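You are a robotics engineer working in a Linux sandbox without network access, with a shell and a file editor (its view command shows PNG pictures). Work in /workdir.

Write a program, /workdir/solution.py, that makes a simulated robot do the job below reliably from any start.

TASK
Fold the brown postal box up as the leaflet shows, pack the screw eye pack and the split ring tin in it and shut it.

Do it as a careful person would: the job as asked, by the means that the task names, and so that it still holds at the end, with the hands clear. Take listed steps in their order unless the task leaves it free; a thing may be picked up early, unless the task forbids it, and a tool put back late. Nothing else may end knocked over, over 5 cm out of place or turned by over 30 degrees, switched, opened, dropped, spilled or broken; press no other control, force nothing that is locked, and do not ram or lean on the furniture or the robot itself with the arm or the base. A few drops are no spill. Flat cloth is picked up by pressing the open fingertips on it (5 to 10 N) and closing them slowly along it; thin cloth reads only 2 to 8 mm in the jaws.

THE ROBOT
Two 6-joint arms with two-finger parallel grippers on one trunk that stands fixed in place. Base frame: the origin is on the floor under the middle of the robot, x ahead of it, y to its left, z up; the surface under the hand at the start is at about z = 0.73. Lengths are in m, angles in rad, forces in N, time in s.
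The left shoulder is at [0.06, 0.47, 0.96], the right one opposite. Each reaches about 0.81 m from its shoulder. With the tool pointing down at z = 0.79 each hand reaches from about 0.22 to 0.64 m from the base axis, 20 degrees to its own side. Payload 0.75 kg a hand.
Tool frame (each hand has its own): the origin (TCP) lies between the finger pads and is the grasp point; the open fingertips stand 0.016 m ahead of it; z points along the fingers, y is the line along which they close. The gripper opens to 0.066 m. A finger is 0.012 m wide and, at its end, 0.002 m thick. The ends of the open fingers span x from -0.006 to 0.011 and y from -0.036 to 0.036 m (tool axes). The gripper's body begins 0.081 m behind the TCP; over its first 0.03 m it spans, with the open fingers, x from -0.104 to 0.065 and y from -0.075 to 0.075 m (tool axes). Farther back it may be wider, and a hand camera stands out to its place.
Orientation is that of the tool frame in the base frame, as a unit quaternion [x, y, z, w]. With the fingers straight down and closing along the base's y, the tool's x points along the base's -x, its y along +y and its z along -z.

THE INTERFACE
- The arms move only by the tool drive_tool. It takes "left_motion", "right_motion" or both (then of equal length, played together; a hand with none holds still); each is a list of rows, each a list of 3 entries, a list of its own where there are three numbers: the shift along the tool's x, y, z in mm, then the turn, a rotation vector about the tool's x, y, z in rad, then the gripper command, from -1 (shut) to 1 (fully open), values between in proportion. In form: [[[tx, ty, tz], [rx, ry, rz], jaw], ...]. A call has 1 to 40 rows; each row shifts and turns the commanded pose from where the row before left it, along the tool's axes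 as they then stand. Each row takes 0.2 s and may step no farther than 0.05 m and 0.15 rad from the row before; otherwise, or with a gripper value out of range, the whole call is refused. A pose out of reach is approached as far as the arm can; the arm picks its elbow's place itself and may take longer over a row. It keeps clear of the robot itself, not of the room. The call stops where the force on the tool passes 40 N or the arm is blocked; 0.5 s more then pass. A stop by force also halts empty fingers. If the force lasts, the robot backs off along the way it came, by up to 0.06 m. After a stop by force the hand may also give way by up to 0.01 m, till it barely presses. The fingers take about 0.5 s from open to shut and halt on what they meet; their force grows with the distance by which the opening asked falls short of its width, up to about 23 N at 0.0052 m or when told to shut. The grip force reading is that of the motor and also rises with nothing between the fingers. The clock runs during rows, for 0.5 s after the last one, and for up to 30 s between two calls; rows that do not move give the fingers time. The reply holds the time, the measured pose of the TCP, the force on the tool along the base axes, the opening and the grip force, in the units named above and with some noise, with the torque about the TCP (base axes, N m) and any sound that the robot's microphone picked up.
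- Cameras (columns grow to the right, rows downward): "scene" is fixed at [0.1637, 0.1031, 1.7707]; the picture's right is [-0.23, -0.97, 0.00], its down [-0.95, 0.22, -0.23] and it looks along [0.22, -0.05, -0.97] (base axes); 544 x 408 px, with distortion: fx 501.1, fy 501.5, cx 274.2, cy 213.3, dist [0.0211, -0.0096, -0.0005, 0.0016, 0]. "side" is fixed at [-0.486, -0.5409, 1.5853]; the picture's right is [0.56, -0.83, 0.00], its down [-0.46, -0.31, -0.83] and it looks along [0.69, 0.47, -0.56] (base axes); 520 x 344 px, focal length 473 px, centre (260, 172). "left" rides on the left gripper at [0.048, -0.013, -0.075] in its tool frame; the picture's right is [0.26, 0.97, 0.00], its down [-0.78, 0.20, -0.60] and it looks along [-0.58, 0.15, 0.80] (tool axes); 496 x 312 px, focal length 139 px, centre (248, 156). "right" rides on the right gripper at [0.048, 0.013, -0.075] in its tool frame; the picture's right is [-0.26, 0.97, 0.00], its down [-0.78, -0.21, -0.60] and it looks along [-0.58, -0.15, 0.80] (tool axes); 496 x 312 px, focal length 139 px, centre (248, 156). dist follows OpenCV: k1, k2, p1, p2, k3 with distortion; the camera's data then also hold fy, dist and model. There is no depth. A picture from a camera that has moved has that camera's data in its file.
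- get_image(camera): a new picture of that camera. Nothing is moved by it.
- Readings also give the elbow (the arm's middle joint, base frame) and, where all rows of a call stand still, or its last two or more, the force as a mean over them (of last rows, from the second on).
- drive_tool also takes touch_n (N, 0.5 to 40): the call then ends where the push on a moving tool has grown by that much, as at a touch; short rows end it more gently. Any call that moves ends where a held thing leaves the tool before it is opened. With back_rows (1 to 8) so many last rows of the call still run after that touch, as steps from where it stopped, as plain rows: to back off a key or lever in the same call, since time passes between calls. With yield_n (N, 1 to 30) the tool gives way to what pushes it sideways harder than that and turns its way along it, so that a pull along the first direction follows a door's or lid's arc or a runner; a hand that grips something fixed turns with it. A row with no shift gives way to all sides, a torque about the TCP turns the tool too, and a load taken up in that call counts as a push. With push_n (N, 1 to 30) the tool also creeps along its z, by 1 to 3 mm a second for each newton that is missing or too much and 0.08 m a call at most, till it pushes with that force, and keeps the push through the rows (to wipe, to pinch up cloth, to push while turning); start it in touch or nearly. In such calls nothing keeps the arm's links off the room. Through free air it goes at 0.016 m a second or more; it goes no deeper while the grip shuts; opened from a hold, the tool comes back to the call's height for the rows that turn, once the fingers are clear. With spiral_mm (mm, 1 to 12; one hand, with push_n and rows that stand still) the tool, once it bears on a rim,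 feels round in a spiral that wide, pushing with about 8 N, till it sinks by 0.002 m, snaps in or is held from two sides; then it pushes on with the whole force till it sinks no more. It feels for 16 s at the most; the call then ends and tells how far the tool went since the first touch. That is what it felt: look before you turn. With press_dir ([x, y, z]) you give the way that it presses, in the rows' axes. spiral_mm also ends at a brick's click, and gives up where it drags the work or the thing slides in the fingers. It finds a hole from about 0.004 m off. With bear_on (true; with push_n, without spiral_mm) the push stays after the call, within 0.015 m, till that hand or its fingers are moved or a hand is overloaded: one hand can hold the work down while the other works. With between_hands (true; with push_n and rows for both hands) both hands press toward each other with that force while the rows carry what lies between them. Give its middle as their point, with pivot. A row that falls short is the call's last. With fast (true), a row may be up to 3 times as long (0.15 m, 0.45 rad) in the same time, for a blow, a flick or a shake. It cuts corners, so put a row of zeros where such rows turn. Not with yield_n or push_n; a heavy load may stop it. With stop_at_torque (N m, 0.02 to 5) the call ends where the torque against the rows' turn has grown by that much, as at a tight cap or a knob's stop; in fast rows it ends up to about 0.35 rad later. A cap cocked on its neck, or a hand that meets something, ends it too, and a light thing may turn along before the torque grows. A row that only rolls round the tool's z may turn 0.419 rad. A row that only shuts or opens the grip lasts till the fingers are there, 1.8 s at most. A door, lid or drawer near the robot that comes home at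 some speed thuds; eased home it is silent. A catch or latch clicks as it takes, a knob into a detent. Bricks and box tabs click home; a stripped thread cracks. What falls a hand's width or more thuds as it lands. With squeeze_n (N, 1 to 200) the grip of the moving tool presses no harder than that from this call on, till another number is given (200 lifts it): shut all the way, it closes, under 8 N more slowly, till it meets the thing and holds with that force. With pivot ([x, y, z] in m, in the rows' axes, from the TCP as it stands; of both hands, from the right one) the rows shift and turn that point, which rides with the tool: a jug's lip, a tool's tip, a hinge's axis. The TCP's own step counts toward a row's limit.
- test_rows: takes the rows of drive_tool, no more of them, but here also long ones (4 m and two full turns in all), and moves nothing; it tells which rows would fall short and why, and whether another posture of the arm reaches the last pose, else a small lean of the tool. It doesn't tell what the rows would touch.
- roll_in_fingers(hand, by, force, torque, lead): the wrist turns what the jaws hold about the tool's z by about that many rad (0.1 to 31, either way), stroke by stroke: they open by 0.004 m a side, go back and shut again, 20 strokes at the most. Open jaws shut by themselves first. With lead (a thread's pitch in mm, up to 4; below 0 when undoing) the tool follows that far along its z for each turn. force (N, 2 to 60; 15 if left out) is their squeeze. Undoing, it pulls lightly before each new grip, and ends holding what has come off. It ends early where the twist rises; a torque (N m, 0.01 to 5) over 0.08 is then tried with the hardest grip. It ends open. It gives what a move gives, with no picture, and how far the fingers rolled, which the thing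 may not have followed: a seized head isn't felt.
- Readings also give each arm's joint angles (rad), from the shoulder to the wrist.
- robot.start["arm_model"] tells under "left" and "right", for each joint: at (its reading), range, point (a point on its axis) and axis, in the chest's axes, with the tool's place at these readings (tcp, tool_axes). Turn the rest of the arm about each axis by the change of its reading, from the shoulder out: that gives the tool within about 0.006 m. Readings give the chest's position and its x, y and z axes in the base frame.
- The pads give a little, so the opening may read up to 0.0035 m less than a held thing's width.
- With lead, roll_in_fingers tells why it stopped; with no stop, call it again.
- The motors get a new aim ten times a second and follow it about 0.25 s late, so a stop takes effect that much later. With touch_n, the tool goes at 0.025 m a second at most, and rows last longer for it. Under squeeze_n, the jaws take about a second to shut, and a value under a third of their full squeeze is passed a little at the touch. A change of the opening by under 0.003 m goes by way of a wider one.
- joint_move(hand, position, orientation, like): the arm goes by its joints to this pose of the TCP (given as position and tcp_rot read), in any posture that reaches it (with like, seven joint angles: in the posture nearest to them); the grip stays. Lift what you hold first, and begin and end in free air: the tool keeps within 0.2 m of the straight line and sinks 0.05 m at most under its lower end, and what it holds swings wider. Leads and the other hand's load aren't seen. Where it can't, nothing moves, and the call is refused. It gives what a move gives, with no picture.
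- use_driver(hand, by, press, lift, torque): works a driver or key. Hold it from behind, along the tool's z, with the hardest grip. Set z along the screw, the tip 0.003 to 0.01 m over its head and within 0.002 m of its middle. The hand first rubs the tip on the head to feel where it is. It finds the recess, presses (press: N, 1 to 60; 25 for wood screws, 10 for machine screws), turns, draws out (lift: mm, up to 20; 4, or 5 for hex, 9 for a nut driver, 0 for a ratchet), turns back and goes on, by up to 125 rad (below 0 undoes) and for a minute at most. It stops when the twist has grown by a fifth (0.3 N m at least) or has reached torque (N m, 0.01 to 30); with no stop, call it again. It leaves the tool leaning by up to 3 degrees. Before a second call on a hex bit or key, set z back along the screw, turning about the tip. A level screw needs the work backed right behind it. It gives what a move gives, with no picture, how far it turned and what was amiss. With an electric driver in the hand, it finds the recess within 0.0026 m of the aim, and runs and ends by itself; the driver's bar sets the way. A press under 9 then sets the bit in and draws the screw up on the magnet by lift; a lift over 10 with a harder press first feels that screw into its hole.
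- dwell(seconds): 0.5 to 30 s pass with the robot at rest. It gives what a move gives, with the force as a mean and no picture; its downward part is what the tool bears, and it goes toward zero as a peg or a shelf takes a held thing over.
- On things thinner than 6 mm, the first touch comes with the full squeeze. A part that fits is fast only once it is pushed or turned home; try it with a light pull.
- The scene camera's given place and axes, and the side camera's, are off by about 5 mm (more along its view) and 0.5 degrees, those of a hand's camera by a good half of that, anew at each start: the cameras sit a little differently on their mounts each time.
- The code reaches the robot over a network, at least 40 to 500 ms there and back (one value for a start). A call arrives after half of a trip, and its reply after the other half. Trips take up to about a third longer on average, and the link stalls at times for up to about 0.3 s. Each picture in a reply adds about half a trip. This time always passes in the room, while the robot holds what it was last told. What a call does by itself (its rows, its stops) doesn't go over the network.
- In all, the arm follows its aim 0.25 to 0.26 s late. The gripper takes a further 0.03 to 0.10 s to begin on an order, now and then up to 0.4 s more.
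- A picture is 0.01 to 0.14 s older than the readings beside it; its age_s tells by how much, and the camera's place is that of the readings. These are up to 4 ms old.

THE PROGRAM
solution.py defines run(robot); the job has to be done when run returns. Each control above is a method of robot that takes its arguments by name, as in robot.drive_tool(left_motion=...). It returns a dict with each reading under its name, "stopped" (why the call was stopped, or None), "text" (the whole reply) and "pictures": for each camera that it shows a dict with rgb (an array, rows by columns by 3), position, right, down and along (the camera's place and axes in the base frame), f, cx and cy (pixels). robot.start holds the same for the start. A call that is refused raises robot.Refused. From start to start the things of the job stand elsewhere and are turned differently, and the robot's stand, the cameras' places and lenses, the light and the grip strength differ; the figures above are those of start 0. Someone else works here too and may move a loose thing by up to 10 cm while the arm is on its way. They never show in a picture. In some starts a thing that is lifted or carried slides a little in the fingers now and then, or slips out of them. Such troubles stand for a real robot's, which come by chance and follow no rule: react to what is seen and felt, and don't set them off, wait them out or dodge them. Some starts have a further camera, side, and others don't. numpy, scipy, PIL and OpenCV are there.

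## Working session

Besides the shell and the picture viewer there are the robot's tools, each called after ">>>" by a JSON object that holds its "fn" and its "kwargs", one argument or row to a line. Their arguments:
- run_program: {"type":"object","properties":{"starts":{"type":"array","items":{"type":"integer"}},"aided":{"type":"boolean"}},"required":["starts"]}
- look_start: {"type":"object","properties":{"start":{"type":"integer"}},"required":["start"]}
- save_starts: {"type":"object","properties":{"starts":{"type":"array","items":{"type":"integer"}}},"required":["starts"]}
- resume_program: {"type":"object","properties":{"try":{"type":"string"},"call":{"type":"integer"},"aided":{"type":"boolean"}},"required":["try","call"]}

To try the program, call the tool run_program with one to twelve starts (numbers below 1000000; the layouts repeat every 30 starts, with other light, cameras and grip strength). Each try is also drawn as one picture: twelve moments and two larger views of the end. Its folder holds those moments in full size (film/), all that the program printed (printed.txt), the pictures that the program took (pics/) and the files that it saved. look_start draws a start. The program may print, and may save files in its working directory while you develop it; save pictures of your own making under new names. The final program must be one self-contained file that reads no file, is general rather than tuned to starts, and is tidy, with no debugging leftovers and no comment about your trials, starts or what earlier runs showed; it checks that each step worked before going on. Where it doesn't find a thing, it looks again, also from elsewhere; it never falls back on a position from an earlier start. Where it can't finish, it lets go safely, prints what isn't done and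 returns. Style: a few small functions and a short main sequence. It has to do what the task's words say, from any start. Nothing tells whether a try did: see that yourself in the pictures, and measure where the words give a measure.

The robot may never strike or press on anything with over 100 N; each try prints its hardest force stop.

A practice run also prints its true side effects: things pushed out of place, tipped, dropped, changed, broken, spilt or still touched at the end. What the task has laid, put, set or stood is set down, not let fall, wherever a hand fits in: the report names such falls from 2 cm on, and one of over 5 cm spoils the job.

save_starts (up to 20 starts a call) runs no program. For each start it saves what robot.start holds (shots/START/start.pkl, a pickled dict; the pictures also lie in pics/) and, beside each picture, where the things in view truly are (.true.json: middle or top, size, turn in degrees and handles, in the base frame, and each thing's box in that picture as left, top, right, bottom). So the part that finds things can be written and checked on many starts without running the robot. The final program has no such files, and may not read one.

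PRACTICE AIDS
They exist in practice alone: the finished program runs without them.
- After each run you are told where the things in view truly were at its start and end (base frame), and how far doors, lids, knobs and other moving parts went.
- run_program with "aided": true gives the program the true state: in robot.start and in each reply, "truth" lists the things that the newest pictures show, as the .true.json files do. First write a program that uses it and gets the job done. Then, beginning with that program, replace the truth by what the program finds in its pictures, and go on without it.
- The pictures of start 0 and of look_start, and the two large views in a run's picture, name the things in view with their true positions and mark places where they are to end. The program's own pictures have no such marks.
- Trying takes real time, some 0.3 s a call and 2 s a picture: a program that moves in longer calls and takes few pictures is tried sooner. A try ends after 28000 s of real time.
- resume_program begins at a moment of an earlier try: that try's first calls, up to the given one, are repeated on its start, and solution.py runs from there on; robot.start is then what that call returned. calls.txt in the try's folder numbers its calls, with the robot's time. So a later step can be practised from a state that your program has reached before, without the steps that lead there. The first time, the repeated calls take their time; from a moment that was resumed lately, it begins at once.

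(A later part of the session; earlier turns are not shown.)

```bash
cd /workdir; cat src/a_model.py src/b_vision.py
```

```text
"""Fold a postal box from its flat blank, pack two things in it and shut it.

Lengths are in mm. The box frame lies on the table under the middle of the box's base: X points
toward the robot, Y toward the lid, Z up. It is mirrored where the lid lies to the left, so that
the same moves serve with the hands' parts exchanged.
"""
import re
from collections import namedtuple
from contextlib import suppress

import cv2
import numpy as np
from scipy.ndimage import map_coordinates
from scipy.optimize import least_squares
from scipy.spatial.transform import Rotation

X, Y, Z = np.eye(3)
TABLE = 730.0


class Failed(Exception):
    """A step of the job could not be done."""


def unit(v):
    return np.asarray(v, float) / np.linalg.norm(v)


def rot(v):
    return cv2.Rodrigues(np.asarray(v, float))[0]


def rotvec(R):
    return Rotation.from_matrix(R).as_rotvec()


def axes(along, across):
    """Tool axes with z along one direction and y as near as may be to the other."""
    z = unit(along)
    y = unit(across - z * np.dot(across, z))
    return np.column_stack([np.cross(y, z), y, z])


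def polar(degrees):
    return np.array([np.cos(np.radians(degrees)), np.sin(np.radians(degrees))])


# ---------------------------------------------------------------------------------- the arms

SIDE = {"left": 1, "right": -1}
UPPER_ARM, FOREARM, HAND = np.array([60.0, 0, 300]), 300.0, 199.7
FLANGE = np.array([[0, 0, 1.0], [0, 1, 0], [-1, 0, 0]])
LIMITS = np.array([[-3.05, -1.81, 0.04, -3.05, -1.83, -3.05], [3.05, 1.22, 3.1, 3.05, 2.19, 3.05]])
SOFTNESS = np.array([13, 3.4, 3.4, 12, 16, 40]) * 1e-6  # rad per N mm
TIP = np.array([3.0, 0, 16])


def shoulder(side):
    return np.array([60.0, 470 * side, 960])


def chain(side, q):
    """The tool's place and axes, and a point and the direction of each joint's axis."""
    waist = rot(-side * q[0] * Z)
    upper = waist @ rot(q[1] * Y)
    fore = upper @ rot((q[2] - np.pi / 2) * Y)
    rolled = fore @ rot(-side * q[3] * X)
    R = rolled @ rot(q[4] * Y) @ rot(-side * q[5] * X) @ FLANGE
    elbow = shoulder(side) + upper @ UPPER_ARM
    wrist = elbow + FOREARM * fore[:, 0]
    points = [shoulder(side)] * 2 + [elbow] + [wrist] * 3
    turns = [-side * Z, waist[:, 1], waist[:, 1], -side * fore[:, 0], rolled[:, 1], -side * R[:, 2]]
    return wrist + HAND * R[:, 2], R, np.array(points), np.array(turns)


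def forward(side, q):
    return chain(side, q)[:2]


def inverse(side, p, R):
    """The joint angles that give this pose, with the elbow up and the wrist bent down."""
    w = p - HAND * R[:, 2] - shoulder(side)
    upper, crank = np.linalg.norm(UPPER_ARM), np.arctan2(UPPER_ARM[0], UPPER_ARM[2])
    cosine = (w @ w - upper ** 2 - FOREARM ** 2) / (2 * upper * FOREARM)
    if abs(cosine) > 1:
        raise Failed(f"a hand cannot reach {p.round()}")
    heading, bend = np.arctan2(w[1], w[0]), np.arccos(cosine)
    lift = np.arctan2(np.hypot(w[0], w[1]), w[2]) - crank
    lift -= np.arctan2(FOREARM * np.sin(bend), upper + FOREARM * cosine)
    M = (rot(heading * Z) @ rot((lift + bend + crank - np.pi / 2) * Y)).T @ R @ FLANGE.T
    q = np.array([-side * heading, lift, bend + crank, -side * np.arctan2(M[1, 0], -M[2, 0]),
                  np.arccos(np.clip(M[0, 0], -1, 1)), -side * np.arctan2(M[0, 1], M[0, 2])])
    if (q < LIMITS[0]).any() or (q > LIMITS[1]).any():
        raise Failed(f"a hand cannot take its pose at {p.round()}")
    return q


def friction_band(side, q):
    """How far each joint rests from its command after turning up and after turning down."""
    _, R, points, _ = chain(side, q)
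    out = unit((points[3] - points[0]) * [1, 1, 0])
    load = (points[3] + points[2] / 2 - 1.5 * points[0] + 80 * R[:, 2]) @ out / 1000
    return (np.array([-5, 21 * load - 4.4, -1, -1, 0, -2]) / 1000,
            np.array([5, 60 * load, 12.5, 1, 6, 2]) / 1000)


def give(side, q, force):
    """How far each joint yields when the tool exerts this force."""
    p, _, points, turns = chain(side, q)
    return SOFTNESS * (np.cross(turns, p - points) @ force)


# ----------------------------------------------------------------------------------- the box

CARD = 3.0
Panel = namedtuple("Panel", "parent hinge out rim normals")


def panel(parent, hinge, out, corners):
    """A piece of card that points `out` from a crease `hinge` away from the base's middle."""
    corners = np.array(corners, float)
    rim, normals = [], []
    for a, b in zip(corners, np.roll(corners, -1, 0)):
        count = max(2, int(np.linalg.norm(b - a) / 5))
        normal = unit([b[1] - a[1], a[0] - b[0], 0])
        normal *= np.sign(normal[:2] @ (a - corners.mean(0)))
        rim += [[*point, 0] for point in np.linspace(a, b, count + 1)[:-1]]
        normals += [normal] * count
    return Panel(parent, hinge * out + CARD / 2 * Z, out, np.array(rim), np.array(normals))


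def strip(y0, half0, y1, half1):
    return [(half0, y0), (half1, y1), (-half1, y1), (-half0, y0)]


def blank():
    """The panels of the flat blank, each after the one that it hangs on."""
    side = np.array([(96.5, -63), (155.4, -63), (155.4, 63), (96.5, 63)])
    ear = np.array([(99, 63), (153.5, 63), (153.5, 103.2), (143.4, 123.2), (99, 123.2)])
    wing = np.array([(91.5, 132.8), (106.1, 136.1), (119.5, 147.9), (132, 166.1), (142.9, 187.8),
                     (142.9, 222), (91.5, 242.5)])
    panels = {
        "base": panel(None, 0, X, strip(-66.5, 96.5, 66.5, 96.5)),
        "front wall": panel("base", 66.5, -Y, strip(-66.5, 96.5, -125.5, 96.5)),
        "wall top": panel("front wall", 125.5, -Y, strip(-125.5, 93.7, -132, 93.7)),
        "inner wall": panel("wall top", 132, -Y, strip(-132, 93.7, -189.6, 90.8)),
        "back wall": panel("base", 66.5, Y, strip(66.5, 96.5, 126, 96.5)),
        "lid": panel("back wall", 126, Y, strip(126, 91.5, 248.5, 91.5)),
        "flap": panel("lid", 248.5, Y, strip(248.5, 87.3, 299.4, 75.4))}
    for name, s in (("near", 1), ("far", -1)):
        panels[f"{name} side"] = panel("base", 96.5, s * X, side * [s, 1])
        panels[f"{name} front ear"] = panel(f"{name} side", 63, -Y, ear * [s, -1])
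        panels[f"{name} back ear"] = panel(f"{name} side", 63, Y, ear * [s, 1])
        panels[f"{name} wing"] = panel("lid", 91.5, s * X, wing * [s, 1])
    return panels


PANELS = blank()


def box_frame(state):
    """Axes and origin of the box frame."""
    x, y, turn = state["place"]
    return rot(np.radians(turn) * Z) * [state["mirror"], 1, 1], np.array([x, y, TABLE])


def panel_poses(state):
    """For each panel, the rotation and shift that take it from the flat blank to where it is."""
    poses = {"base": box_frame(state)}
    for name, part in PANELS.items():
        if part.parent:
            R, t = poses[part.parent]
            fold = rot(np.radians(state[name]) * np.array([part.out[1], -part.out[0], 0]))
            poses[name] = R @ fold, t + R @ (part.hinge - fold @ part.hinge)
    return poses


# ------------------------------------------------------------------------------ the pictures
# The state is a dict: "place" (x, y, turn) and "mirror" of the box, each crease's angle under its
# panel's name, "scene" (that camera's shift and turn) and, for each hand, the errors of its six
# joint readings followed by the shift and turn of its camera on the mount.

View = namedtuple("View", "name rgb cardness focal centre origin axes joints")
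Edges = namedtuple("Edges", "view owners points normals pixels")
ARM_SPREAD = np.array([0.03, 0.02, 0.02, 0.06, 0.06, 0.06, 2, 2, 3, 0.005, 0.005, 0.005])
SCENE_SPREAD = np.array([4, 4, 8, 0.008, 0.008, 0.008])
FINGER = np.array([(19.08, 53.52, -35), (7.88, 33.33, 16.42), (-1.72, 32.86, 15.16),
                   (-18.65, 37.25, -35)])


def make_view(name, picture, joints=None):
    """An undistorted picture with its camera; a hand camera's place is in the tool frame."""
    rgb, focal = np.asarray(picture["rgb"], np.float32), picture["f"]
    if "dist" in picture:
        lens = [np.array([[focal, 0, picture["cx"]], [0, fy, picture["cy"]], [0, 0, 1]])
                for fy in (picture["fy"], focal)]
        rgb = cv2.undistort(rgb, lens[0], np.array(picture["dist"], float), None, lens[1])
    if name in SIDE:
        origin = np.array([48.0, -13 * SIDE[name], -75])
        frame = axes([-0.577, 0.153 * SIDE[name], 0.802], [0.2565 * SIDE[name], 0.9665, 0])
        frame = np.column_stack([frame[:, 1], -frame[:, 0], frame[:, 2]])
    else:
        origin = 1000 * np.array(picture["position"])
        frame = np.column_stack([picture[k] for k in ("right", "down", "along")])
    cardness = np.clip((redness(rgb) - 0.03) * 10, -1, 1) * (rgb.max(-1) > 45)
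    centre = np.array([picture["cx"], picture["cy"]]) - 0.5
    return View(name, rgb, cardness, focal, centre, origin, frame, joints)


def redness(rgb):
    """Above zero on brown card, below zero on the green table."""
    return (rgb[..., 0] - rgb[..., 1]) / (rgb.max(-1) + 10)


def tool_pose(view, state):
    return forward(SIDE[view.name], view.joints + state[view.name][:6])


def camera(view, state):
    error = state[view.name][-6:]
    origin, frame = view.origin + error[:3], rot(error[3:]) @ view.axes
    if view.name in SIDE:
        p, R = tool_pose(view, state)
        return p + R @ origin, R @ frame
    return origin, frame


def project(view, state, points):
    """Pixels of these points; those behind the camera go far off the picture."""
    origin, frame = camera(view, state)
    d = (points - origin) @ frame
    return view.centre + view.focal * d[..., :2] / np.maximum(d[..., 2:], 2)


def sample(image, pixels, outside=0.0):
    at = [pixels[..., 1], pixels[..., 0]]
    if image.ndim == 3:
        return np.stack([sample(layer, pixels, outside) for layer in np.moveaxis(image, 2, 0)], -1)
    return map_coordinates(image, at, order=1, cval=outside)


RIM = np.vstack([part.rim for part in PANELS.values()])
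RIM_NORMALS = np.vstack([part.normals for part in PANELS.values()])
RIM_OWNERS = np.repeat(np.arange(len(PANELS)), [len(part.rim) for part in PANELS.values()])


def placed(poses, owners, points):
    """Points of the flat blank, moved along with the panels that own them."""
    R, t = (np.array(part)[owners] for part in zip(*poses.values()))
    return np.einsum("nij,...nj->...ni", R, points) + t


def silhouette(view, state):
    """The pixels that the box would cover."""
    mask = np.zeros(view.cardness.shape, np.float32)
    faces = placed(panel_poses(state), RIM_OWNERS, np.stack([RIM, RIM + CARD * Z]))
    pixels = np.round(16 * project(view, state, faces)).astype(np.int32)
    for owner in range(len(PANELS)):
        hull = cv2.convexHull(pixels[:, RIM_OWNERS == owner].reshape(-1, 2))
        cv2.fillConvexPoly(mask, hull, 1.0, shift=4)
    return mask


def overlap(views, state):
    """How well the box as believed covers card and spares the table, in pixels."""
    return sum(float((silhouette(view, state) * view.cardness).sum()) for view in views)


def choose(views, state, options):
    """Adopt whichever of these changes to the state fits the pictures best."""
    state.update(max(options, key=lambda option: overlap(views, {**state, **option})))


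def find_steps(view, level, pixels, normals, reach):
    """Where `level` falls most steeply along each normal, and the colours before and after."""
    along = np.arange(-reach - 3, reach + 3.1, 0.5)
    colours = sample(view.rgb, pixels[:, None] + normals[:, None] * along[:, None])
    values, rows = level(colours), np.arange(len(pixels))[:, None]
    best = (values[:, 4:-8] - values[:, 8:-4]).argmax(1)
    window = best[:, None] + np.arange(13)
    values, colours = values[rows, window], colours[rows, window]
    share = np.clip((values - values[:, -1:]) / (values[:, :1] - values[:, -1:] + 1e-6), 0, 1)
    offset = along[best] + 0.5 * (share.sum(1) - 0.5)
    return pixels + normals * offset[:, None], colours[:, 0], colours[:, -1]


def picture_normals(view, state, points, tangents, outward):
    """Pixels of edge points, and the edges' normals in the picture on the outward side."""
    pixels = project(view, state, points)
    run = project(view, state, tangents) - pixels
    normals = run[..., ::-1] * [1, -1] / (np.linalg.norm(run, axis=-1, keepdims=True) + 1e-9)
    sign = np.sign(((project(view, state, outward) - pixels) * normals).sum(-1, keepdims=True))
    return pixels, normals * sign


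def card_edges(view, state, reach):
    """Points of the box's outline, matched with steps from card to table in the picture."""
    poses = panel_poses(state)
    pixels, normals = picture_normals(view, state, *placed(poses, RIM_OWNERS, np.stack(
        [RIM, RIM + np.cross(Z, RIM_NORMALS), RIM + RIM_NORMALS])))
    upper = project(view, state, placed(poses, RIM_OWNERS, RIM + CARD * Z))
    raised = ((upper - pixels) * normals).sum(1, keepdims=True) > 0
    pixels, points = np.where(raised, upper, pixels), RIM + raised * CARD * Z
    free = sample(silhouette(view, state), pixels + 3 * normals, 1.0) == 0
    found, inside, outside = find_steps(view, lambda c: c[..., 0] - c[..., 1], pixels, normals, reach)
    good = (free & (redness(inside) > 0.07) & (redness(outside) < 0.02) & (inside.max(1) > 40)
            & (redness(inside) - redness(outside) > 0.15) & (outside.max(1) > 0.35 * inside.max(1)))
    return Edges(view, RIM_OWNERS[good], points[good], normals[good], found[good])


def finger_edges(view, state, reach):
    """Points of the open fingers' outline, matched with steps from dark to bright."""
    spans = ((0.2, 0.92, 14), (0.25, 0.75, 5), (0.06, 0.8, 14))
    rows = [(m * (a + t * (b - a)), m * (b - a) / 100, m * (a + t * (b - a) - FINGER.mean(0)) / 100)
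            for m in ([1, 1, 1], [1, -1, 1])
            for a, b, span in zip(FINGER, FINGER[1:], spans) for t in np.linspace(*span)]
    points, tangents, outward = np.moveaxis(rows, 1, 0)
    p, R = tool_pose(view, state)
    pixels, normals = picture_normals(
        view, state, *(p + np.stack([points, points + tangents, points + outward]) @ R.T))
    found, inside, outside = find_steps(view, lambda c: -c.mean(-1), pixels, normals, reach)
    good = outside.mean(1) > 1.6 * inside.mean(1) + 8
    return Edges(view, None, points[good], normals[good], found[good])


def misfit(matches, state):
    """Distances, in pixels, between the edges as believed and as seen."""
    poses, errors = panel_poses(state), []
    for view, owners, points, normals, pixels in matches:
        if owners is None:
            p, R = tool_pose(view, state)
            points, weight = p + points @ R.T, 2
        else:
            points, weight = placed(poses, owners, points), 1
        errors.append(weight * ((project(view, state, points) - pixels) * normals).sum(1))
    return np.concatenate(errors)


def fit(views, state, spreads, prior=None, reaches=(8, 4, 2), finders=(card_edges,)):
    """Adjust the named parts of the state to the edges seen; returns how many edge points agree."""
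    prior = {**state, **(prior or {})}
    mean = np.hstack([prior[name] for name in spreads])
    spread = np.hstack(list(spreads.values()))
    cuts = np.cumsum([np.size(value) for value in spreads.values()])[:-1]

    def unpack(x):
        parts = np.split(mean + x * spread, cuts)
        return {name: part if len(part) > 1 else part[0] for name, part in zip(spreads, parts)}

    def residuals(x):
        errors = misfit(matches, {**state, **unpack(x)}) / scale
        return np.r_[np.sign(errors) * np.sqrt(np.log1p(errors ** 2)), x]

    x = (np.hstack([state[name] for name in spreads]) - mean) / spread
    for reach in reaches:
        matches = [find(view, state, reach) for view in views for find in finders
                   if find is card_edges or view.name in SIDE]
        scale = max(0.6, reach / 4)
        x = least_squares(residuals, x, max_nfev=12, ftol=1e-4).x
        state.update(unpack(x))
    return int((abs(misfit(matches, state)) < 1).sum())


CELL = 3.0
GRID = np.stack(np.meshgrid(np.arange(90, 780, CELL), np.arange(-660, 660, CELL)), -1)


def from_above(view, state, image, height, outside=0.0):
    """A picture's values on the grid of the table, for things of this height."""
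    points = np.dstack([GRID, np.full(GRID.shape[:2], TABLE + height)])
    return sample(image, project(view, state, points), outside)


def stencil(outlines, turn, margin=0):
    """Grid weights that average over these outlines, less the average over a band round them."""
    half = int((max(np.linalg.norm(o, axis=1).max() for o in outlines) + margin) / CELL) + 2
    inside = np.zeros((2 * half + 1,) * 2, np.float32)
    for outline in outlines:
        cells = np.array(outline)[:, :2] @ rot(np.radians(turn) * Z)[:2, :2].T / CELL + half
        cv2.fillPoly(inside, [np.round(16 * cells).astype(np.int32)], 1.0, shift=4)
    width = 2 * int(margin / CELL) + 1
    band = cv2.dilate(inside, cv2.getStructuringElement(cv2.MORPH_ELLIPSE, (width, width))) - inside
    return inside / inside.sum() - band / max(band.sum(), 1)


def sweep(evidence, weights):
    return cv2.filter2D(evidence, -1, weights, borderType=cv2.BORDER_CONSTANT)


def best_match(scores_at, turns):
    """The highest score over the grid and these turns, and its place (x, y, turn)."""
    on_table = (GRID[..., 0] > 220) & (abs(GRID[..., 1]) < 620)
    turn = max(turns, key=lambda turn: scores_at(turn)[on_table].max())
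    scores = scores_at(turn) * on_table
    near = np.linalg.norm(GRID - GRID[np.unravel_index(scores.argmax(), scores.shape)], axis=-1) < 10
    weights = np.maximum(scores[near] - 0.9 * scores.max(), 1e-9)
    return scores.max(), np.r_[np.average(GRID[near], 0, weights), turn]


def new_state():
    state = {name: 0.0 for name, part in PANELS.items() if part.parent}
    state.update(place=np.zeros(3), mirror=1, scene=np.zeros(6), left=np.zeros(12), right=np.zeros(12))
    return state


def find_blank(views, state):
    """Search the whole table for the flat blank; returns how many edge points agree."""
    evidence = sum(from_above(view, state, view.cardness, CARD) for view in views) / len(views)
    outlines = [part.rim for part in PANELS.values()]
    _, state["place"] = best_match(lambda turn: sweep(evidence, stencil(outlines, turn, 20)), range(0, 360, 4))
    state["mirror"] = 1 if polar(state["place"][2])[0] < 0 else -1
    return fit(views, state, {"place": [20, 20, 5]})


def find_table_edge(view, state):
    """The x of the table's near edge, a step too sharp for a shadow; 0 if it is nowhere near the work."""
    colours = np.log(from_above(view, state, view.rgb, 0)[abs(GRID[:, 0, 1]) < 400] + 10)
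    steps, x = colours[:, 3:] - colours[:, :-3], GRID[0, 5:-4, 0] - CELL / 2
    sharp = np.maximum(abs(steps[:, 3:-3]) - abs(steps[:, 6:] + steps[:, :-6]) / 2, 0)
    strength = np.median(np.linalg.norm(sharp, axis=-1), 0) * (x > 220) * (x < 300)
    return x[strength.argmax()] if strength.max() > 0.23 else 0


def find_tin(view, state):
    """Score and place of the tin: a disc that is redder or pinker than all round it."""
    red, green, blue = np.moveaxis(view.rgb, 2, 0)
    pinkness = np.clip((red + blue - 2 * green) / (view.rgb.max(-1) + 30), -0.1, 0.3) / 0.4
    evidence = from_above(view, state, pinkness, 9)
    disc = 26 * np.array([polar(angle) for angle in range(0, 360, 15)])
    return best_match(lambda turn: sweep(evidence, stencil([disc], turn, 12)), [0])


def find_pack(view, state):
    """Score and place of the pack: an orange stripe along one edge of a dark oblong, less the print."""
    yellowness = (view.rgb[..., 1] - view.rgb[..., 2]) / (view.rgb.max(-1) + 10)
    orange = np.clip(np.minimum(6 * (redness(view.rgb) - 0.22), 12 * (yellowness - 0.05)), 0, 1)
    orange, dark = (cv2.morphologyEx(from_above(view, state, image, 17), cv2.MORPH_CLOSE, np.ones((3, 3)))
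                    for image in (orange, -np.log(view.rgb.mean(-1) + 10)))

    def scores_at(turn):
        stripe, body, *sides = (stencil([strip(y0, 41, y1, 41)], turn)
                                for y0, y1 in ((-22, -13), (-7, 22), (-40, -28), (32, 44)))
        striped = sweep(orange, stripe) - np.maximum(sweep(orange, body), sweep(orange, sides[0]))
        darker = sweep(dark, body) - np.maximum(*(sweep(dark, side) for side in sides))
        return striped * np.clip(4 * darker, 0, 1)

    return best_match(scores_at, range(0, 360, 4))


def climb(views, state, steps):
    """Shift and turn the box as believed for as long as it covers more card."""
    moves = np.vstack([np.zeros(3), np.diag([1, 1, 0.3]), -np.diag([1, 1, 0.3])])
    for step in steps:
        before = None
        while before is None or (before != state["place"]).any():
            before = state["place"]
            choose(views, state, [{"place": before + step * move} for move in moves])


def observe(views, state, creases=()):
    """Update the box's place and these creases, which may fall short; returns how many edge points agree."""
    trials = [dict(state), dict(state)]
    climb(views, trials[1], (48, 24, 12))
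    for trial in trials * 2:
        for name in creases:
            trial[name] = max(np.linspace(state[name], 0, 16), key=lambda angle: (
                overlap(views, {**trial, name: angle}) + 3 * angle))
        climb(views, trial, (6,))
    choose(views, state, trials)
    low = {name: 6 for name in creases if state[name] < 70}
    return fit(views, state, {"place": [10, 10, 3], **low}, reaches=(10, 5, 3, 2))


def search_round(views, state):
    """Look for the box all round the place where it was."""
    options = []
    for shift in np.ndindex(3, 3, 3):
        trial = {**state, "place": state["place"] + (np.array(shift) - 1) * [80, 80, 25]}
        climb(views, trial, (24, 12))
        options.append({"place": trial["place"]})
    choose(views, state, options)
```

```bash
cd /workdir; cat src/c_motion.py src/d_setup.py src/e_drag.py
```

```text
# ------------------------------------------------------------------------------------ moving
# A Key is where a tool is meant to be, with its jaw command and the force that it is to exert.
# It is reached along a straight line in steps of `step` mm a row, or by the joints if that is None.
# A Stance is a way to hold the tool in the box frame; `finger` picks the fingertip that is steered
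# (0 for the point between them).

Key = namedtuple("Key", "p R jaw force step")
Stance = namedtuple("Stance", "along across jaw finger")
STROKE = 66.0
SEEN = 110  # edge points that must agree for the box to count as found
LOOKOUTS = [(290, 350, 930), (380, 230, 960), (400, 500, 920)]


class Stopped(Failed):
    """A move was cut short."""


def jaw_for(width):
    return min(2 * width / STROKE - 1, 1)


class Arm:
    def __init__(self, name, state):
        self.name, self.side, self.state = name, SIDE[name], state
        self.joints = self.width = self.told = self.aim = None

    def read(self, reply):
        self.joints = np.delete(reply[f"{self.name}_joint angles"], 2)
        self.width = 1000 * reply[f"{self.name}_grip_width"]

    def offsets(self):
        return self.state[self.name][:6]

    def pose(self):
        return forward(self.side, self.joints + self.offsets())

    def neutral_command(self):
        """The commanded pose under which the arm rests where it is, pressing on nothing."""
        return forward(self.side, self.joints - np.mean(friction_band(self.side, self.joints), 0))

    def restart(self, told, jaw):
        """Go on from where the arm is, which was commanded to the pose `told`."""
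        self.told, self.aim = told, Key(*self.pose(), jaw, np.zeros(3), None)

    def waypoints(self, keys):
        """A key for each row on the way through these keys."""
        rows = []
        for last, key in zip([self.aim] + keys, keys):
            turn, (start, goal) = rotvec(last.R.T @ key.R), (inverse(self.side, *k[:2]) for k in (last, key))
            needs = [1, np.linalg.norm(key.p - last.p) / (key.step or 40), np.linalg.norm(turn) / 0.12,
                     np.linalg.norm(key.force - last.force) / 5, abs(key.jaw - last.jaw) * 1.5,
                     0 if key.step else abs(goal - start).max() / 0.16]
            for t in np.linspace(0, 1, int(np.ceil(max(needs))) + 1)[1:]:
                straight = last.p + t * (key.p - last.p), last.R @ rot(t * turn)
                pose = straight if key.step else forward(self.side, start + t * (goal - start))
                rows.append(Key(*pose, last.jaw + t * (key.jaw - last.jaw),
                                last.force + t * (key.force - last.force), key.step))
        return rows

    def commands(self, waypoints):
        """The poses to command, allowing for the readings' errors, joint friction and softness."""
        lag = self.joints - inverse(self.side, *self.told)
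        last, poses = inverse(self.side, *self.aim[:2]), []
        for key in waypoints:
            q = inverse(self.side, key.p, key.R)
            yielded, (rising, falling) = give(self.side, q, key.force), friction_band(self.side, q)
            moving = abs(q - last) > 8e-4
            urge, last = np.where(moving, q - last, yielded), np.where(moving, q, last)
            lag = np.where(urge > 8e-4, rising, np.where(urge < -8e-4, falling, np.clip(lag, rising, falling)))
            poses.append((*forward(self.side, q - self.offsets() - lag + yielded), key.jaw))
        return poses


def relative_rows(start, poses, splits):
    """drive_tool rows from the pose `start` through these poses, each step cut into equal parts."""
    rows = []
    for (p0, R0, *_), (p1, R1, jaw), parts in zip([start] + poses, poses, splits):
        turn = rotvec(R0.T @ R1) / parts
        rows += [[((R0 @ rot(i * turn)).T @ (p1 - p0) / parts).tolist(), turn.tolist(), float(np.clip(jaw, -1, 1))]
                 for i in range(parts)]
    return rows


def parts_needed(start, poses):
    return [int(max(np.linalg.norm(p1 - p0) / 48, np.linalg.norm(rotvec(R0.T @ R1)) / 0.145)) + 1
            for (p0, R0, *_), (p1, R1, _) in zip([start] + poses, poses)]


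class Cell:
    """The robot with what is known of its arms, its cameras and the box."""

    def __init__(self, robot):
        self.robot, self.state = robot, new_state()
        self.arms = [Arm(name, self.state) for name in SIDE]
        self.sounds, self.table_edge = "", 0
        self.read(robot.start)
        for arm in self.arms:
            arm.restart(arm.neutral_command(), 1)

    @property
    def front(self):
        """The arm on the side of the box's front wall."""
        return self.arms[self.state["mirror"] < 0]

    @property
    def back(self):
        """The arm on the side of the lid."""
        return self.arms[self.state["mirror"] > 0]

    def read(self, reply):
        self.sounds += reply.get("heard") or ""
        for arm in self.arms:
            arm.read(reply)

    def jump(self, arm, p, R):
        """Move by the robot's own joint move, after which the commanded pose is known exactly."""
        like = inverse(arm.side, p, R)
        self.read(self.robot.joint_move(
            hand=arm.name, position=(p / 1000).tolist(), like=np.insert(like, 2, 0).tolist(),
            orientation=Rotation.from_matrix(R).as_quat().tolist()))
        arm.restart((p, R), arm.aim.jaw)

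    def move(self, plans, **options):
        """Take each arm through its keys; the arms move together."""
        tracks = {arm: arm.waypoints(keys) for arm, keys in plans.items()}
        done, length = 0, max(map(len, tracks.values()))
        while done < length:
            done += self.drive({arm: (track + track[-1:] * length)[done:length] for arm, track in tracks.items()},
                               options)

    def drive(self, tracks, options):
        """Send as many waypoints as one call takes; returns how many were passed."""
        poses = {arm: arm.commands(track) for arm, track in tracks.items()}
        splits = np.max([parts_needed(arm.told, track) for arm, track in poses.items()], 0)
        count = np.searchsorted(np.cumsum(splits), 40, "right")
        reply = self.robot.drive_tool(**options, **{
            f"{arm.name}_motion": relative_rows(arm.told, track, splits[:count]) for arm, track in poses.items()})
        self.read(reply)
        if reply["stopped"]:
            self.take_stop(reply["stopped"], tracks)
            row = re.search(r"row (\d+)", reply["stopped"])
            count = max(1, np.searchsorted(np.cumsum(splits), int(row[1]) if row else 40))
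        for arm, track in tracks.items():
            arm.aim = track[count - 1]
            if not reply["stopped"]:
                arm.told = poses[arm][count - 1][:2]
        return count

    def take_stop(self, reason, moving):
        """A stop slackens both arms. One for losing touch with a held thing is no reason to give up."""
        pressing = {arm: [arm.aim] for arm in self.arms if arm not in moving and arm.aim.force.any()}
        for arm in self.arms:
            arm.restart(arm.neutral_command(), min(arm.aim.jaw, jaw_for(arm.width)))
        if "held thing" not in reason:
            raise Stopped(reason)
        if pressing:
            self.move(pressing)

    def wait(self, seconds):
        self.read(self.robot.dwell(seconds=seconds))

    def finger_offset(self, finger, width):
        return TIP + self.state["mirror"] * finger * (width / 2 + 1) * Y

    def key(self, stance, tip, step=None, force=(0, 0, 0)):
        """The key that puts the stance's fingertip at this point of the box frame."""
        frame, origin = box_frame(self.state)
        R = axes(frame @ stance.along, self.state["mirror"] * frame @ stance.across)
        offset = self.finger_offset(stance.finger, STROKE * (stance.jaw + 1) / 2)
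        return Key(origin + frame @ tip - R @ offset, R, stance.jaw, frame @ force, step)

    def tip(self, arm, finger=0):
        """Where a fingertip is in the box frame."""
        (frame, origin), (p, R) = box_frame(self.state), arm.pose()
        return (p + R @ self.finger_offset(finger, arm.width) - origin) @ frame

    def view(self, name):
        picture = self.robot.get_image(camera=name)["pictures"][name]
        return make_view(name, picture, next((arm.joints for arm in self.arms if arm.name == name), None))

    def views(self):
        """New pictures of the scene camera and of the hands that are not pressing on the card."""
        return [self.view("scene")] + [self.view(arm.name) for arm in self.arms if not arm.aim.force.any()]

    def look(self, *creases):
        """Find the box and the angles of these creases in new pictures, which are returned."""
        views = self.views()
        if observe(views, self.state, creases) < SEEN:
            search_round(views, self.state)
            if observe(views, self.state, creases) < SEEN:
                raise Failed("the box is not in sight")
        return views


def free_key(p, R, jaw=1, step=None):
    return Key(np.array(p, float), R, jaw, np.zeros(3), step)


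def rest_key(arm):
    return free_key([315, 320 * arm.side, 930], axes([0.22, -0.35 * arm.side, -1], Y))


def shifted(cell, key, shift, step=None):
    """A key moved in the box frame, and exerting no force."""
    return key._replace(p=key.p + box_frame(cell.state)[0] @ shift, step=step, force=np.zeros(3))


def check_reached(arm, otherwise):
    if np.linalg.norm(arm.pose()[0] - arm.aim.p) > 15:
        raise Failed(otherwise)


def lift_off(cell, arm):
    """Take the force off, ease the fingers off what is between them and raise the hand straight up."""
    free, rise = shifted(cell, arm.aim, 0 * Z), TABLE + 140 - arm.aim.p[2]
    if arm.width > 3:
        free = free._replace(jaw=jaw_for(arm.width + 8))
    if rise > 15:
        cell.move({arm: [free, shifted(cell, free, 12 * Z, 6), shifted(cell, free, rise * Z, 30)]})


def retire(cell):
    """Move the hands out of the way; one that holds the card down is the last to let go."""
    for arm in sorted(cell.arms, key=lambda arm: np.linalg.norm(arm.aim.force)):
        lift_off(cell, arm)
    for arm in (cell.back, cell.front):
        if np.linalg.norm(arm.aim.p - rest_key(arm).p) > 15:
            cell.move({arm: [rest_key(arm)]})
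            cell.jump(arm, *arm.told)


def look_from(cell, lookout):
    """Take the hands, and so their cameras, to this point and to its mirror image."""
    cell.move({arm: [free_key(np.multiply(lookout, [1, arm.side, 1]), axes(-Z, Y))] for arm in cell.arms})


def inspect(cell, *creases):
    """Find the box and these creases with the hands at rest or, failing that, from the lookouts."""
    for lookout in LOOKOUTS:
        with suppress(Failed):
            return cell.look(*creases)
        look_from(cell, lookout)
    return cell.look(*creases)


# ------------------------------------------------------------------------------ getting ready

# From the blank's middle: ahead, toward the hand's own side, height; the tool's lean; its roll.
SURVEY = [((0, 120, 170), (0, -0.2), 0.2), ((20, 100, 90), (-0.05, -0.7), 1.2),
          ((-20, 20, 90), (0.6, -0.05), -0.2), ((0, 200, 80), (-0.3, -0.1), -0.9),
          ((-50, 200, 90), (0, 0.1), 1.3)]


def survey_key(cell, arm, shift, lean, roll):
    frame, origin = box_frame(cell.state)
    p = origin + 50 * frame[:, 1] + np.multiply(shift, [1, arm.side, 1])
    p[0] = np.clip(p[0], 300, 420)
    R = axes([lean[0], lean[1] * arm.side, -1], rot(-arm.side * roll * Z) @ Y)
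    while np.linalg.norm(p - HAND * R[:, 2] - shoulder(arm.side)) > 570:
        p += 10 * unit((shoulder(arm.side) - p) * [1, 1, 0])
    return free_key(p, R)


def rough_offsets(view, state):
    """Bring a hand's first picture near enough to the blank for its edges to be matched."""
    for joint in (4, 3, 5, 0) * 2:
        choose([view], state, [{view.name: state[view.name] + step * np.eye(12)[joint]}
                               for step in np.linspace(-0.08, 0.08, 11) / (3 if joint == 0 else 1)])


def sight_blank(cell):
    """Find the blank by the scene camera or, failing that, by the hands' too; returns the pictures."""
    views = [cell.view("scene")]
    for lookout in LOOKOUTS:
        cell.state.update(new_state())
        if find_blank(views, cell.state) >= 60:
            return views
        look_from(cell, lookout)
        views = cell.views()
    raise Failed("the flat box is not in sight")


def calibrate(cell):
    """Find the blank, and learn the errors of the arms and cameras from pictures of it."""
    state, views = cell.state, sight_blank(cell)
    finders, zero = (card_edges, finger_edges), new_state()
    for arm in cell.arms:
        seen = []
        for station in SURVEY:
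            cell.move({arm: [survey_key(cell, arm, *station)] * 2})
            seen.append(cell.view(arm.name))
            if len(seen) == 1:
                rough_offsets(seen[0], state)
            fit(seen, state, {arm.name: ARM_SPREAD}, {arm.name: zero[arm.name]}, (12, 6, 3), finders)
        cell.move({arm: [rest_key(arm)]})
        views += seen
    spreads = {"left": ARM_SPREAD, "right": ARM_SPREAD, "scene": SCENE_SPREAD}
    agreeing = fit(views, state, {**spreads, "place": [30, 30, 3]}, {name: zero[name] for name in spreads},
                   (4, 3, 2, 2), finders)
    measured = state["place"]
    cell.table_edge = find_table_edge(cell.look()[0], state)
    if agreeing < 1000 or np.linalg.norm((state["place"] - measured) * [1, 1, 3]) > 8:
        raise Failed("the pictures of the flat box do not agree")


def reaching(arm, tip, across=Y):
    """Tool axes for this fingertip place: upright, or leaning as far as the reach calls for."""
    out = (tip - shoulder(arm.side)) * [1, 1, 0]
    lean = np.clip((np.linalg.norm(out) - 480) / 6, 0, 33)
    return axes(polar(lean) @ [-Z, unit(out)], across)


def tip_key(arm, tip, step=None, force=(0, 0, 0)):
    R = reaching(arm, tip)
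    return Key(tip - R @ TIP, R, -1, np.array(force, float), step)


def on_blank(state, place, points):
    frame, origin = box_frame({**state, "place": place})
    return origin + points @ frame.T


def drag_point(cell, arm, goal):
    """The point of flat card that this hand reaches best at both ends of a drag."""
    tray = cell.state["front wall"] > 8
    rows = range(130, 240 if tray else 285, 20) if arm is cell.back else (-15, 0) if tray else range(-170, -50, 20)
    points = np.array([(x, y, CARD) for x in ((-20, 0, 20) if tray else (-60, 0, 60)) for y in rows])
    best = np.array([370, 170 * arm.side, TABLE])
    costs = [np.linalg.norm((on_blank(cell.state, place, points) - best) * [2, 1, 0], axis=1)
             for place in (cell.state["place"], goal)]
    return points[np.max(costs, 0).argmin()]


def way_to(cell, goal):
    """The shift and the shorter turn that take the box to this place."""
    x, y, turn = goal - cell.state["place"]
    return np.array([x, y, (turn + 180) % 360 - 180])


def catch_up(arm, tip):
    """The arm's aim, moved on by as much as its fingertip lags behind this point."""
    p, R = arm.pose()
    return arm.aim._replace(p=arm.aim.p + np.clip(tip - p - R @ TIP, -12, 12) * [1, 1, 0], step=4)


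def drag(cell, goal, press=8, pull=0.6):
    """Slide the blank to a place under two fingertips."""
    change = way_to(cell, goal)
    count = int(max(np.linalg.norm(change[:2]) + 4 * abs(change[2]), 30) / 10)
    places = [cell.state["place"] + t * change for t in np.linspace(0, 1, count + 1)]
    plans = {arm: [on_blank(cell.state, place, drag_point(cell, arm, goal)) for place in places]
             for arm in cell.arms}
    cell.move({arm: [tip_key(arm, tips[0] + 90 * Z), tip_key(arm, tips[0] + 10 * Z, 20)]
               for arm, tips in plans.items()})
    cell.move({arm: [tip_key(arm, tips[0], 4), tip_key(arm, tips[0], 4, -press * Z)]
               + [tip_key(arm, tip, 50, press * (pull * unit(tip - last) - Z)) for last, tip in zip(tips, tips[1:])]
               for arm, tips in plans.items()})
    cell.move({arm: [catch_up(arm, tips[-1])] for arm, tips in plans.items()})
    cell.move({arm: [tip_key(arm, tips[-1], 4), tip_key(arm, tips[-1] + 90 * Z, 25)] for arm, tips in plans.items()})
    cell.state["place"] = places[-1]
```

```bash
cd /workdir; cat src/f_fold.py src/h_lid.py; cat dev/harness.py; cat dev/build.sh; cat tmp/sum.py
```

```text
# ------------------------------------------------------------------------------------ folding

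# A flat flap: where along its crease it is taken, how far out its edge lies, the crease's length,
# the tool's lean along the crease and the direction of the tool's y.
Flap = namedtuple("Flap", "name shift length crease lean across")
TILT = 8  # degrees by which the fingertips point under a flap
STIFFNESS = 1.5  # N mm of bending moment for each mm of crease
SPRING_BACK = 50  # degrees


def stance(lean_x, lean_y, across, jaw=-1, finger=0):
    return Stance(np.array([lean_x, lean_y, -1.0]), across, jaw, finger)


def hold(cell, arm, stance, spot, force=22):
    """Press the card on the table with the shut fingers."""
    spot = np.array([*spot, CARD + 3])
    cell.move({arm: [cell.key(stance, spot + 110 * Z), cell.key(stance, spot + 15 * Z, 25),
                     cell.key(stance, spot, 4), cell.key(stance, spot, 4, -force * Z)]})


def outward(flap, degrees):
    """The direction in which a flap points from its crease when folded by this much."""
    return polar(degrees) @ [PANELS[flap.name].out, Z]


def crease_point(flap):
    part = PANELS[flap.name]
    return part.hinge + flap.shift * abs(np.cross(part.out, Z))


def astride(flap):
    """Open fingers across a flap, the outer one lower."""
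    out = PANELS[flap.name].out
    turn = rot(np.radians(-TILT) * np.cross(out, Z))
    return Stance(turn @ (flap.lean * abs(np.cross(out, Z)) - Z), turn @ flap.across, 1, np.sign(out @ flap.across))


def land(cell, arm, stance, tip):
    cell.move({arm: [cell.key(stance, tip + 80 * Z), cell.key(stance, tip + 9 * Z, 25), cell.key(stance, tip, 2)]})


def flick(cell, arm, flap):
    """Raise a flat flap by a fingertip's friction on its edge, which leaves it a little bent.

    A first small lift, eased off again, leaves a gap under the edge that gives the fingertip a better purchase.
    """
    stance, press, out = astride(flap), 8 + 300 / flap.length, outward(flap, 0)

    def edge(angle):
        return crease_point(flap) + (flap.length + 1.5) * outward(flap, angle) + 1.5 * Z

    def engage():
        cell.move({arm: [cell.key(stance, edge(0), 2, -down * Z - share * press * out)
                         for down, share in ((4, 0), (4, 0.4), (4, 0.7), (4, 1), (8, 1), (8, 1), (4, 1))]})
        cell.move({arm: [cell.key(stance, edge(0) + rise * Z, 20, -press * out) for rise in (0, 1.5, 4, 8)]})

    land(cell, arm, stance, edge(0) + 6 * out)
    engage()
    cell.move({arm: [cell.key(stance, edge(0) + rise * Z + gap * out, 20, -share * press * out) for rise, gap, share in (
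        (10, 0, 1), (8, 0, 0.7), (6, 0, 0.45), (4, 0, 0.2), (3, 0, 0), (3, 6, 0), (0, 6, 0))]})
    engage()
    cell.move({arm: [cell.key(stance, edge(a), 50, -press * outward(flap, a)) for a in (12, 24, 40, 56, 72)]
               + [cell.key(stance, edge(66), 20), cell.key(stance, edge(66) + 40 * Z, 20)]})


def bend_to(cell, arm, key_at, angle_of, angles, approach=()):
    """Push a flap through these angles, and keep it at the last one till the crease has yielded."""
    cell.move({arm: [*approach, *map(key_at, angles)]})
    asked = peak = angles[-1]
    for _ in range(4):
        asked += np.clip(peak - angle_of(), -4, 8)
        cell.move({arm: [key_at(asked)] * 7})


def fold_over(cell, arm, flap, peak, depth=13, narrowest=1):
    """Fold a slightly raised flap beyond upright, so that it springs back to about upright."""
    stance, start = astride(flap), cell.state[flap.name]
    radius = flap.length - depth

    def tip_at(angle):
        face = max(angle, 90 - TILT)
        tip = crease_point(flap) + flap.length * outward(flap, angle) - depth * outward(flap, face)
        return np.maximum(tip - 2.5 * outward(flap, face + 90), [-np.inf, -np.inf, 5])

    def key_at(angle):
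        bending = STIFFNESS * flap.crease / radius * np.clip((angle - start) / SPRING_BACK, 0, 1)
        grip = 6 * np.clip((70 - angle) / 40, 0, 1)
        return cell.key(stance._replace(jaw=np.interp(angle, [50, 120], [1, narrowest])), tip_at(angle), 50,
                        bending * outward(flap, angle + 90) - grip * outward(flap, angle))

    def angle_of():
        tip = cell.tip(arm, stance.finger) - crease_point(flap)
        return np.degrees(np.arctan2(tip[2], tip @ outward(flap, 0)) + 2.5 / radius)

    land(cell, arm, stance, tip_at(start) + 7 * outward(flap, 0))
    bend_to(cell, arm, key_at, angle_of, [start] * 2 + list(np.linspace(start, peak, 16)))
    back = [key_at(a)._replace(force=np.zeros(3)) for a in np.linspace(peak, 65, 6)]
    cell.move({arm: back + [back[-1]._replace(p=back[-1].p + 50 * Z, step=25)]})


def fold_ear(cell, arm, side, end, finger, start, peak):
    """Swing an ear of a standing side inward with the outer (-1) or, farther, the inner (1) finger."""
    crease, radius = np.array([96.5 * side, 63 * end, 18]), 45

    def pointing(angle):
        return polar(angle) @ [end * Y, -side * X]

    def key_at(angle, rise=0, force=1.8):
        push, inset = pointing(angle + 90), radius * polar(angle)[1]
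        width = min(inset + np.interp(angle, [100, peak], [21, 7]), STROKE) if finger > 0 else 50
        tip = crease + radius * pointing(angle) - (2.5 + 4 * abs(push[1])) * push + rise * Z
        return cell.key(stance(0, -0.45 * end, -end * X, jaw_for(width), finger * side * end), tip, 30,
                        force * np.clip(angle / 90, 0, 1) * push)

    def angle_of():
        tip = cell.tip(arm, finger * side * end) - crease
        return 90 + np.degrees(np.arctan2(tip @ pointing(180), tip @ pointing(90)) + 5.5 / radius)

    bend_to(cell, arm, key_at, angle_of, np.linspace(start, peak, 15), [key_at(start, 65)._replace(step=None)])
    cell.move({arm: [key_at(a, force=0) for a in np.linspace(peak, peak / 2 - 10, 6)] + [key_at(peak / 2 - 10, 65, 0)]})


def square_up(cell, arm, side):
    """Push a standing side inward, so that its crease's friction keeps it upright."""
    touch = cell.key(stance(0, 0.3, -Y), [101 * side, -35, 48], 5, -3.5 * side * X)
    cell.move({arm: [shifted(cell, touch, [25 * side, 0, 45]), shifted(cell, touch, 25 * side * X, 20),
                     shifted(cell, touch, 0 * X, 6), *[touch] * 5,
                     shifted(cell, touch, 17 * side * X, 8), shifted(cell, touch, [17 * side, 0, 45], 20)]})


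def press_ridge(cell, arm, force, lean=0.0, shift=0):
    """Press on the top of the double front wall."""
    pose, ridge = stance(0, lean, -X, -0.3), np.array([shift, -63.5 + 2 * lean, 64 + 3 * lean])
    cell.move({arm: [cell.key(pose, ridge + 50 * Z), cell.key(pose, ridge + 8 * Z, 20), cell.key(pose, ridge, 3)]
               + [cell.key(pose, ridge, 3, -force * Z)] * 2})


def rising(angle):
    """The direction of the back wall, lid or flap when turned up this far from the table."""
    return polar(angle) @ [Y, Z]


def lid_point(wall, lid, radius):
    return PANELS["back wall"].hinge + 59.5 * rising(wall) + radius * rising(wall + lid)


def lid_key(cell, wall, lid, radius, force, jaw=-1, lean=0.93):
    """The key whose upper finger holds the lid at these angles, this far from its crease."""
    face = max(wall + lid, 70)
    tip = lid_point(wall, lid, 122.5) - (122.5 - radius) * rising(face) - 3 * rising(face + 90)
    return cell.key(stance(0, -lean, -Y, jaw, 1), np.maximum(tip, [-np.inf, -np.inf, 10]), 30,
                    force * rising(wall + lid + 90))


def cradle_key(cell, lid, force=3, gap=1):
    """One finger on the lid, the other behind the back wall."""
    return lid_key(cell, 90, lid, (47.5 - gap) / polar(lid)[1] - 3 / np.tan(np.radians(lid)), force, 1)


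def flap_key(cell, lid, flap, force=3):
    turn = 90 + lid + flap
    tip = lid_point(90, lid, 122.5) + 28 * rising(turn) - 5 * rising(turn + 90)
    return cell.key(stance(0, 1, -X, -0.3), tip, 30, force * rising(turn + 90))


def lift_key(cell, turn):
    """The key that lifts the lid by pushing on the foot of its half-folded flap."""
    tip = lid_point(0.47 * turn, 0.53 * turn, 122.5) + 10 * rising(turn + 64) - 2 * rising(turn + 154)
    return cell.key(stance(0, -0.93, -Y, -1, 1), tip, 30, min(2, turn / 10) * rising(turn + 154))

import sys,os,pickle,copy,re,traceback; sys.path.insert(0,'/workdir/dev')
import sol
from sol import *
np.set_printoptions(precision=1,suppress=True,linewidth=200)
def short(n):
    n=n.replace('brown postal box ','').replace('brown postal ','').replace('right ','near ').replace('left ','far ').replace('lid wing','wing').replace('lid flap','flap')
    return n
def log(*a):
    if Dev.dry: print(*a)
    else:
        with open('log.txt','a') as f: print(*a,file=f)
def abbr(n): return ''.join(w[0] for w in n.split()) if ' ' in n and 'wing' not in n else n.replace(' ','')
class Proxy:
    def __init__(s,robot): s._r=robot;s.start=robot.start;s.Refused=robot.Refused;s.calls=0;s.truth={};s.log=[];s.last=None;s.take(robot.start);s.cell=None;s.note=None
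    def take(s,r):
        for t in r.get('truth',[]): s.truth[short(t['name'])]=t
        if 'left_force' in r: s.last=r
    def __getattr__(s,name):
        f=getattr(s._r,name)
        def call(**k):
            r=f(**k);s.calls+=1;s.take(r)
            e=dict(kind=name,args=k,r=r,call=s.calls)
            if name=='get_image' and s.cell: e.update(state=copy.deepcopy(s.cell.state),joints={a.name:a.joints for a in s.cell.arms},creases=s.note,pressing=[a.name for a in s.cell.arms if a.aim and a.aim.force.any()]);s.note=None
            s.log.append(e)
            bad=[l for l in r['text'].split('\n') if re.search('reach|ound|heard|short|click|thud',l)]
            if r.get('stopped') or bad: log('  !',s.calls,r.get('stopped'),bad)
            return r
        return call
class Dev(Cell):
    dry=False
    def __init__(s,robot,resume=None):
        px=Proxy(robot);Cell.__init__(s,px);s.marks={}
        if resume:
            st=pickle.load(open(f'/workdir/runs/{resume[0]}/marks.pkl','rb'))[resume[1]]
            px.calls,tr,px.last=st.pop('_px');px.truth={**tr,**px.truth};s.__dict__.update(st)
        px.cell=s
        if s.dry: robot.attach(s)
    def mark(s,name):
        d={k:v for k,v in s.__dict__.items() if k not in('robot','marks')}
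        d['_px']=(s.robot.calls,s.robot.truth,{k:v for k,v in s.robot.last.items() if k!='pictures'})
        s.marks[name]=copy.deepcopy(d);pickle.dump(s.marks,open('marks.pkl','wb'));log('MARK',name,'call',s.robot.calls,'t',round(s.robot.last['time']))
    def save(s): pickle.dump(s.robot.log,open('log.pkl','wb'))
    def force(s,arm): return np.array(s.robot.last[arm.name+'_force'])@box_frame(s.state)[0]
    def tplace(s):
        b=s.robot.truth['box'];return np.r_[np.array(b['centre'][:2])*1000,b['yaw']]
    def tangles(s):
        A={n:t['now'] for n,t in s.robot.truth.items() if 'now' in t}
        if s.state['mirror']<0: A={n.replace('near','@').replace('far','near').replace('@','far'):v for n,v in A.items()}
        return A
    def err(s):
        d=s.tplace()-s.state['place'];d[2]=(d[2]+180)%360-180;d[:2]=np.r_[d[:2],0]@box_frame(s.state)[0][:,:2];return d
    def look(s,*cr):
        s.robot.note=cr
        try: V=Cell.look(s,*cr)
        except Failed: log('  look FAILED',s.robot.calls);raise
        if not s.dry and 'box' in s.robot.truth:
            A=s.tangles();old=getattr(s,'shown',{});s.shown=A
            log('  look',s.robot.calls,s.state['place'].round(),'off',s.err(),' '.join(f"{abbr(n)}={A.get(n,-99):.0f}"+(f"/{s.state[n]:.0f}" if n in cr else '') for n in PANELS if n in cr or abs(A.get(n,0)-old.get(n,0))>2),*(['TILT',s.robot.truth['box']['tilt']] if s.robot.truth['box']['tilt']>1 else []))
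        return V
    def show(s,tag='',cams=None,sync=False):
        if s.dry: return
        for c in cams if cams is not None else ('scene','left','right') if sync else ('scene',): s.view(c)
        A=s.tangles()
        print(tag,' '.join(f"{''.join(w[0] for w in n.split()) if ' ' in n and 'wing' not in n else n.replace(' ','')}={v:.0f}" for n,v in sorted(A.items()) if abs(v)>.6),'| off',s.err(),'tilt',s.robot.truth['box']['tilt'])
        if sync: s.state.update(A)
def harness(main,resume=None):
    def run(robot):
        c=Dev(robot,resume)
        try: main(c)
        except Exception: print(traceback.format_exc()[-700:])
        finally: c.save()
    return run

_pick,_locate=sol.pick,sol.locate
def titem(c,item):
    t=c.robot.truth.get(item.name);return np.r_[np.array(t['centre'])*1000-[0,0,730],t['yaw'],t['tilt']] if t else None
def locate(c,item):
    p=_locate(c,item);log('  locate',c.robot.calls,item.name,p,titem(c,item));return p
def pick(c,item,place):
    r=_pick(c,item,place);log('  pick',c.robot.calls,'w',round(r[0].width,1),'tip',r[0].pose()[0]+r[0].pose()[1]@TIP-[0,0,730],titem(c,item));return r
sol.locate,sol.pick=locate,pick
def job(first=0,last=99,tries=3):
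    def main(c):
        for i,step in enumerate(sol.STEPS):
            if not first<=i<=last: continue
            for t in range(tries):
                log(f'[{i}]',step.name);tr=sol.attempt(c,step)
                if tr is None: break
                log('  TROUBLE',tr)
            else: print('failed at',i,tr);return
            c.mark(i+1)
        if not c.dry and 'box' in c.robot.truth: log('END',' '.join(f'{abbr(n)}={v:.0f}' for n,v in sorted(c.tangles().items())))
        print('done')
    return main
#!/bin/bash
cd /workdir; cat src/[a-z]_*.py > dev/sol.py
# one block per start: drags, flick results, troubles
import sys,re,glob
for d in sorted(glob.glob(f'runs/{sys.argv[1]}_start*'),key=lambda d:int(d.split('start')[1])):
    out=[];t=0
    for l in open(d+'/log.txt'):
        if l.startswith('['): out.append(' '+l.split()[0])
        elif 'TROUBLE' in l: out.append(' <'+l[10:60].strip()+'>')
        elif l.startswith('  !') and 'click' not in l: out.append(' !'+l.split()[1]+('h' if 'held' in l else l[8:70]))
        elif 'look FAILED' in l: out.append(' LOST')
        elif l.startswith('  look'):
            m=re.findall(r'(\w+)=(-?\d+)/(-?\d+)',l);off=[float(v) for v in re.search(r'off \[(.*?)\]',l)[1].split()]
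            out.append((' '+','.join(a if abs(int(a)-int(b))<7 else f'{a}/{b}' for _,a,b in m) if m else '.')+('' if max(map(abs,off[:2]))<7 and abs(off[2])<2.5 else f'(off{off})')+('T' if 'TILT' in l else ''))
        elif l.startswith('MARK'): t=l.split()[-1]
        elif l.startswith('END'): out.append(' END '+' '.join(re.findall(r'(?:lid|flap|bw)=\d+',l)))
    print(d.split('start')[1]+':',t+'s',''.join(out))
```

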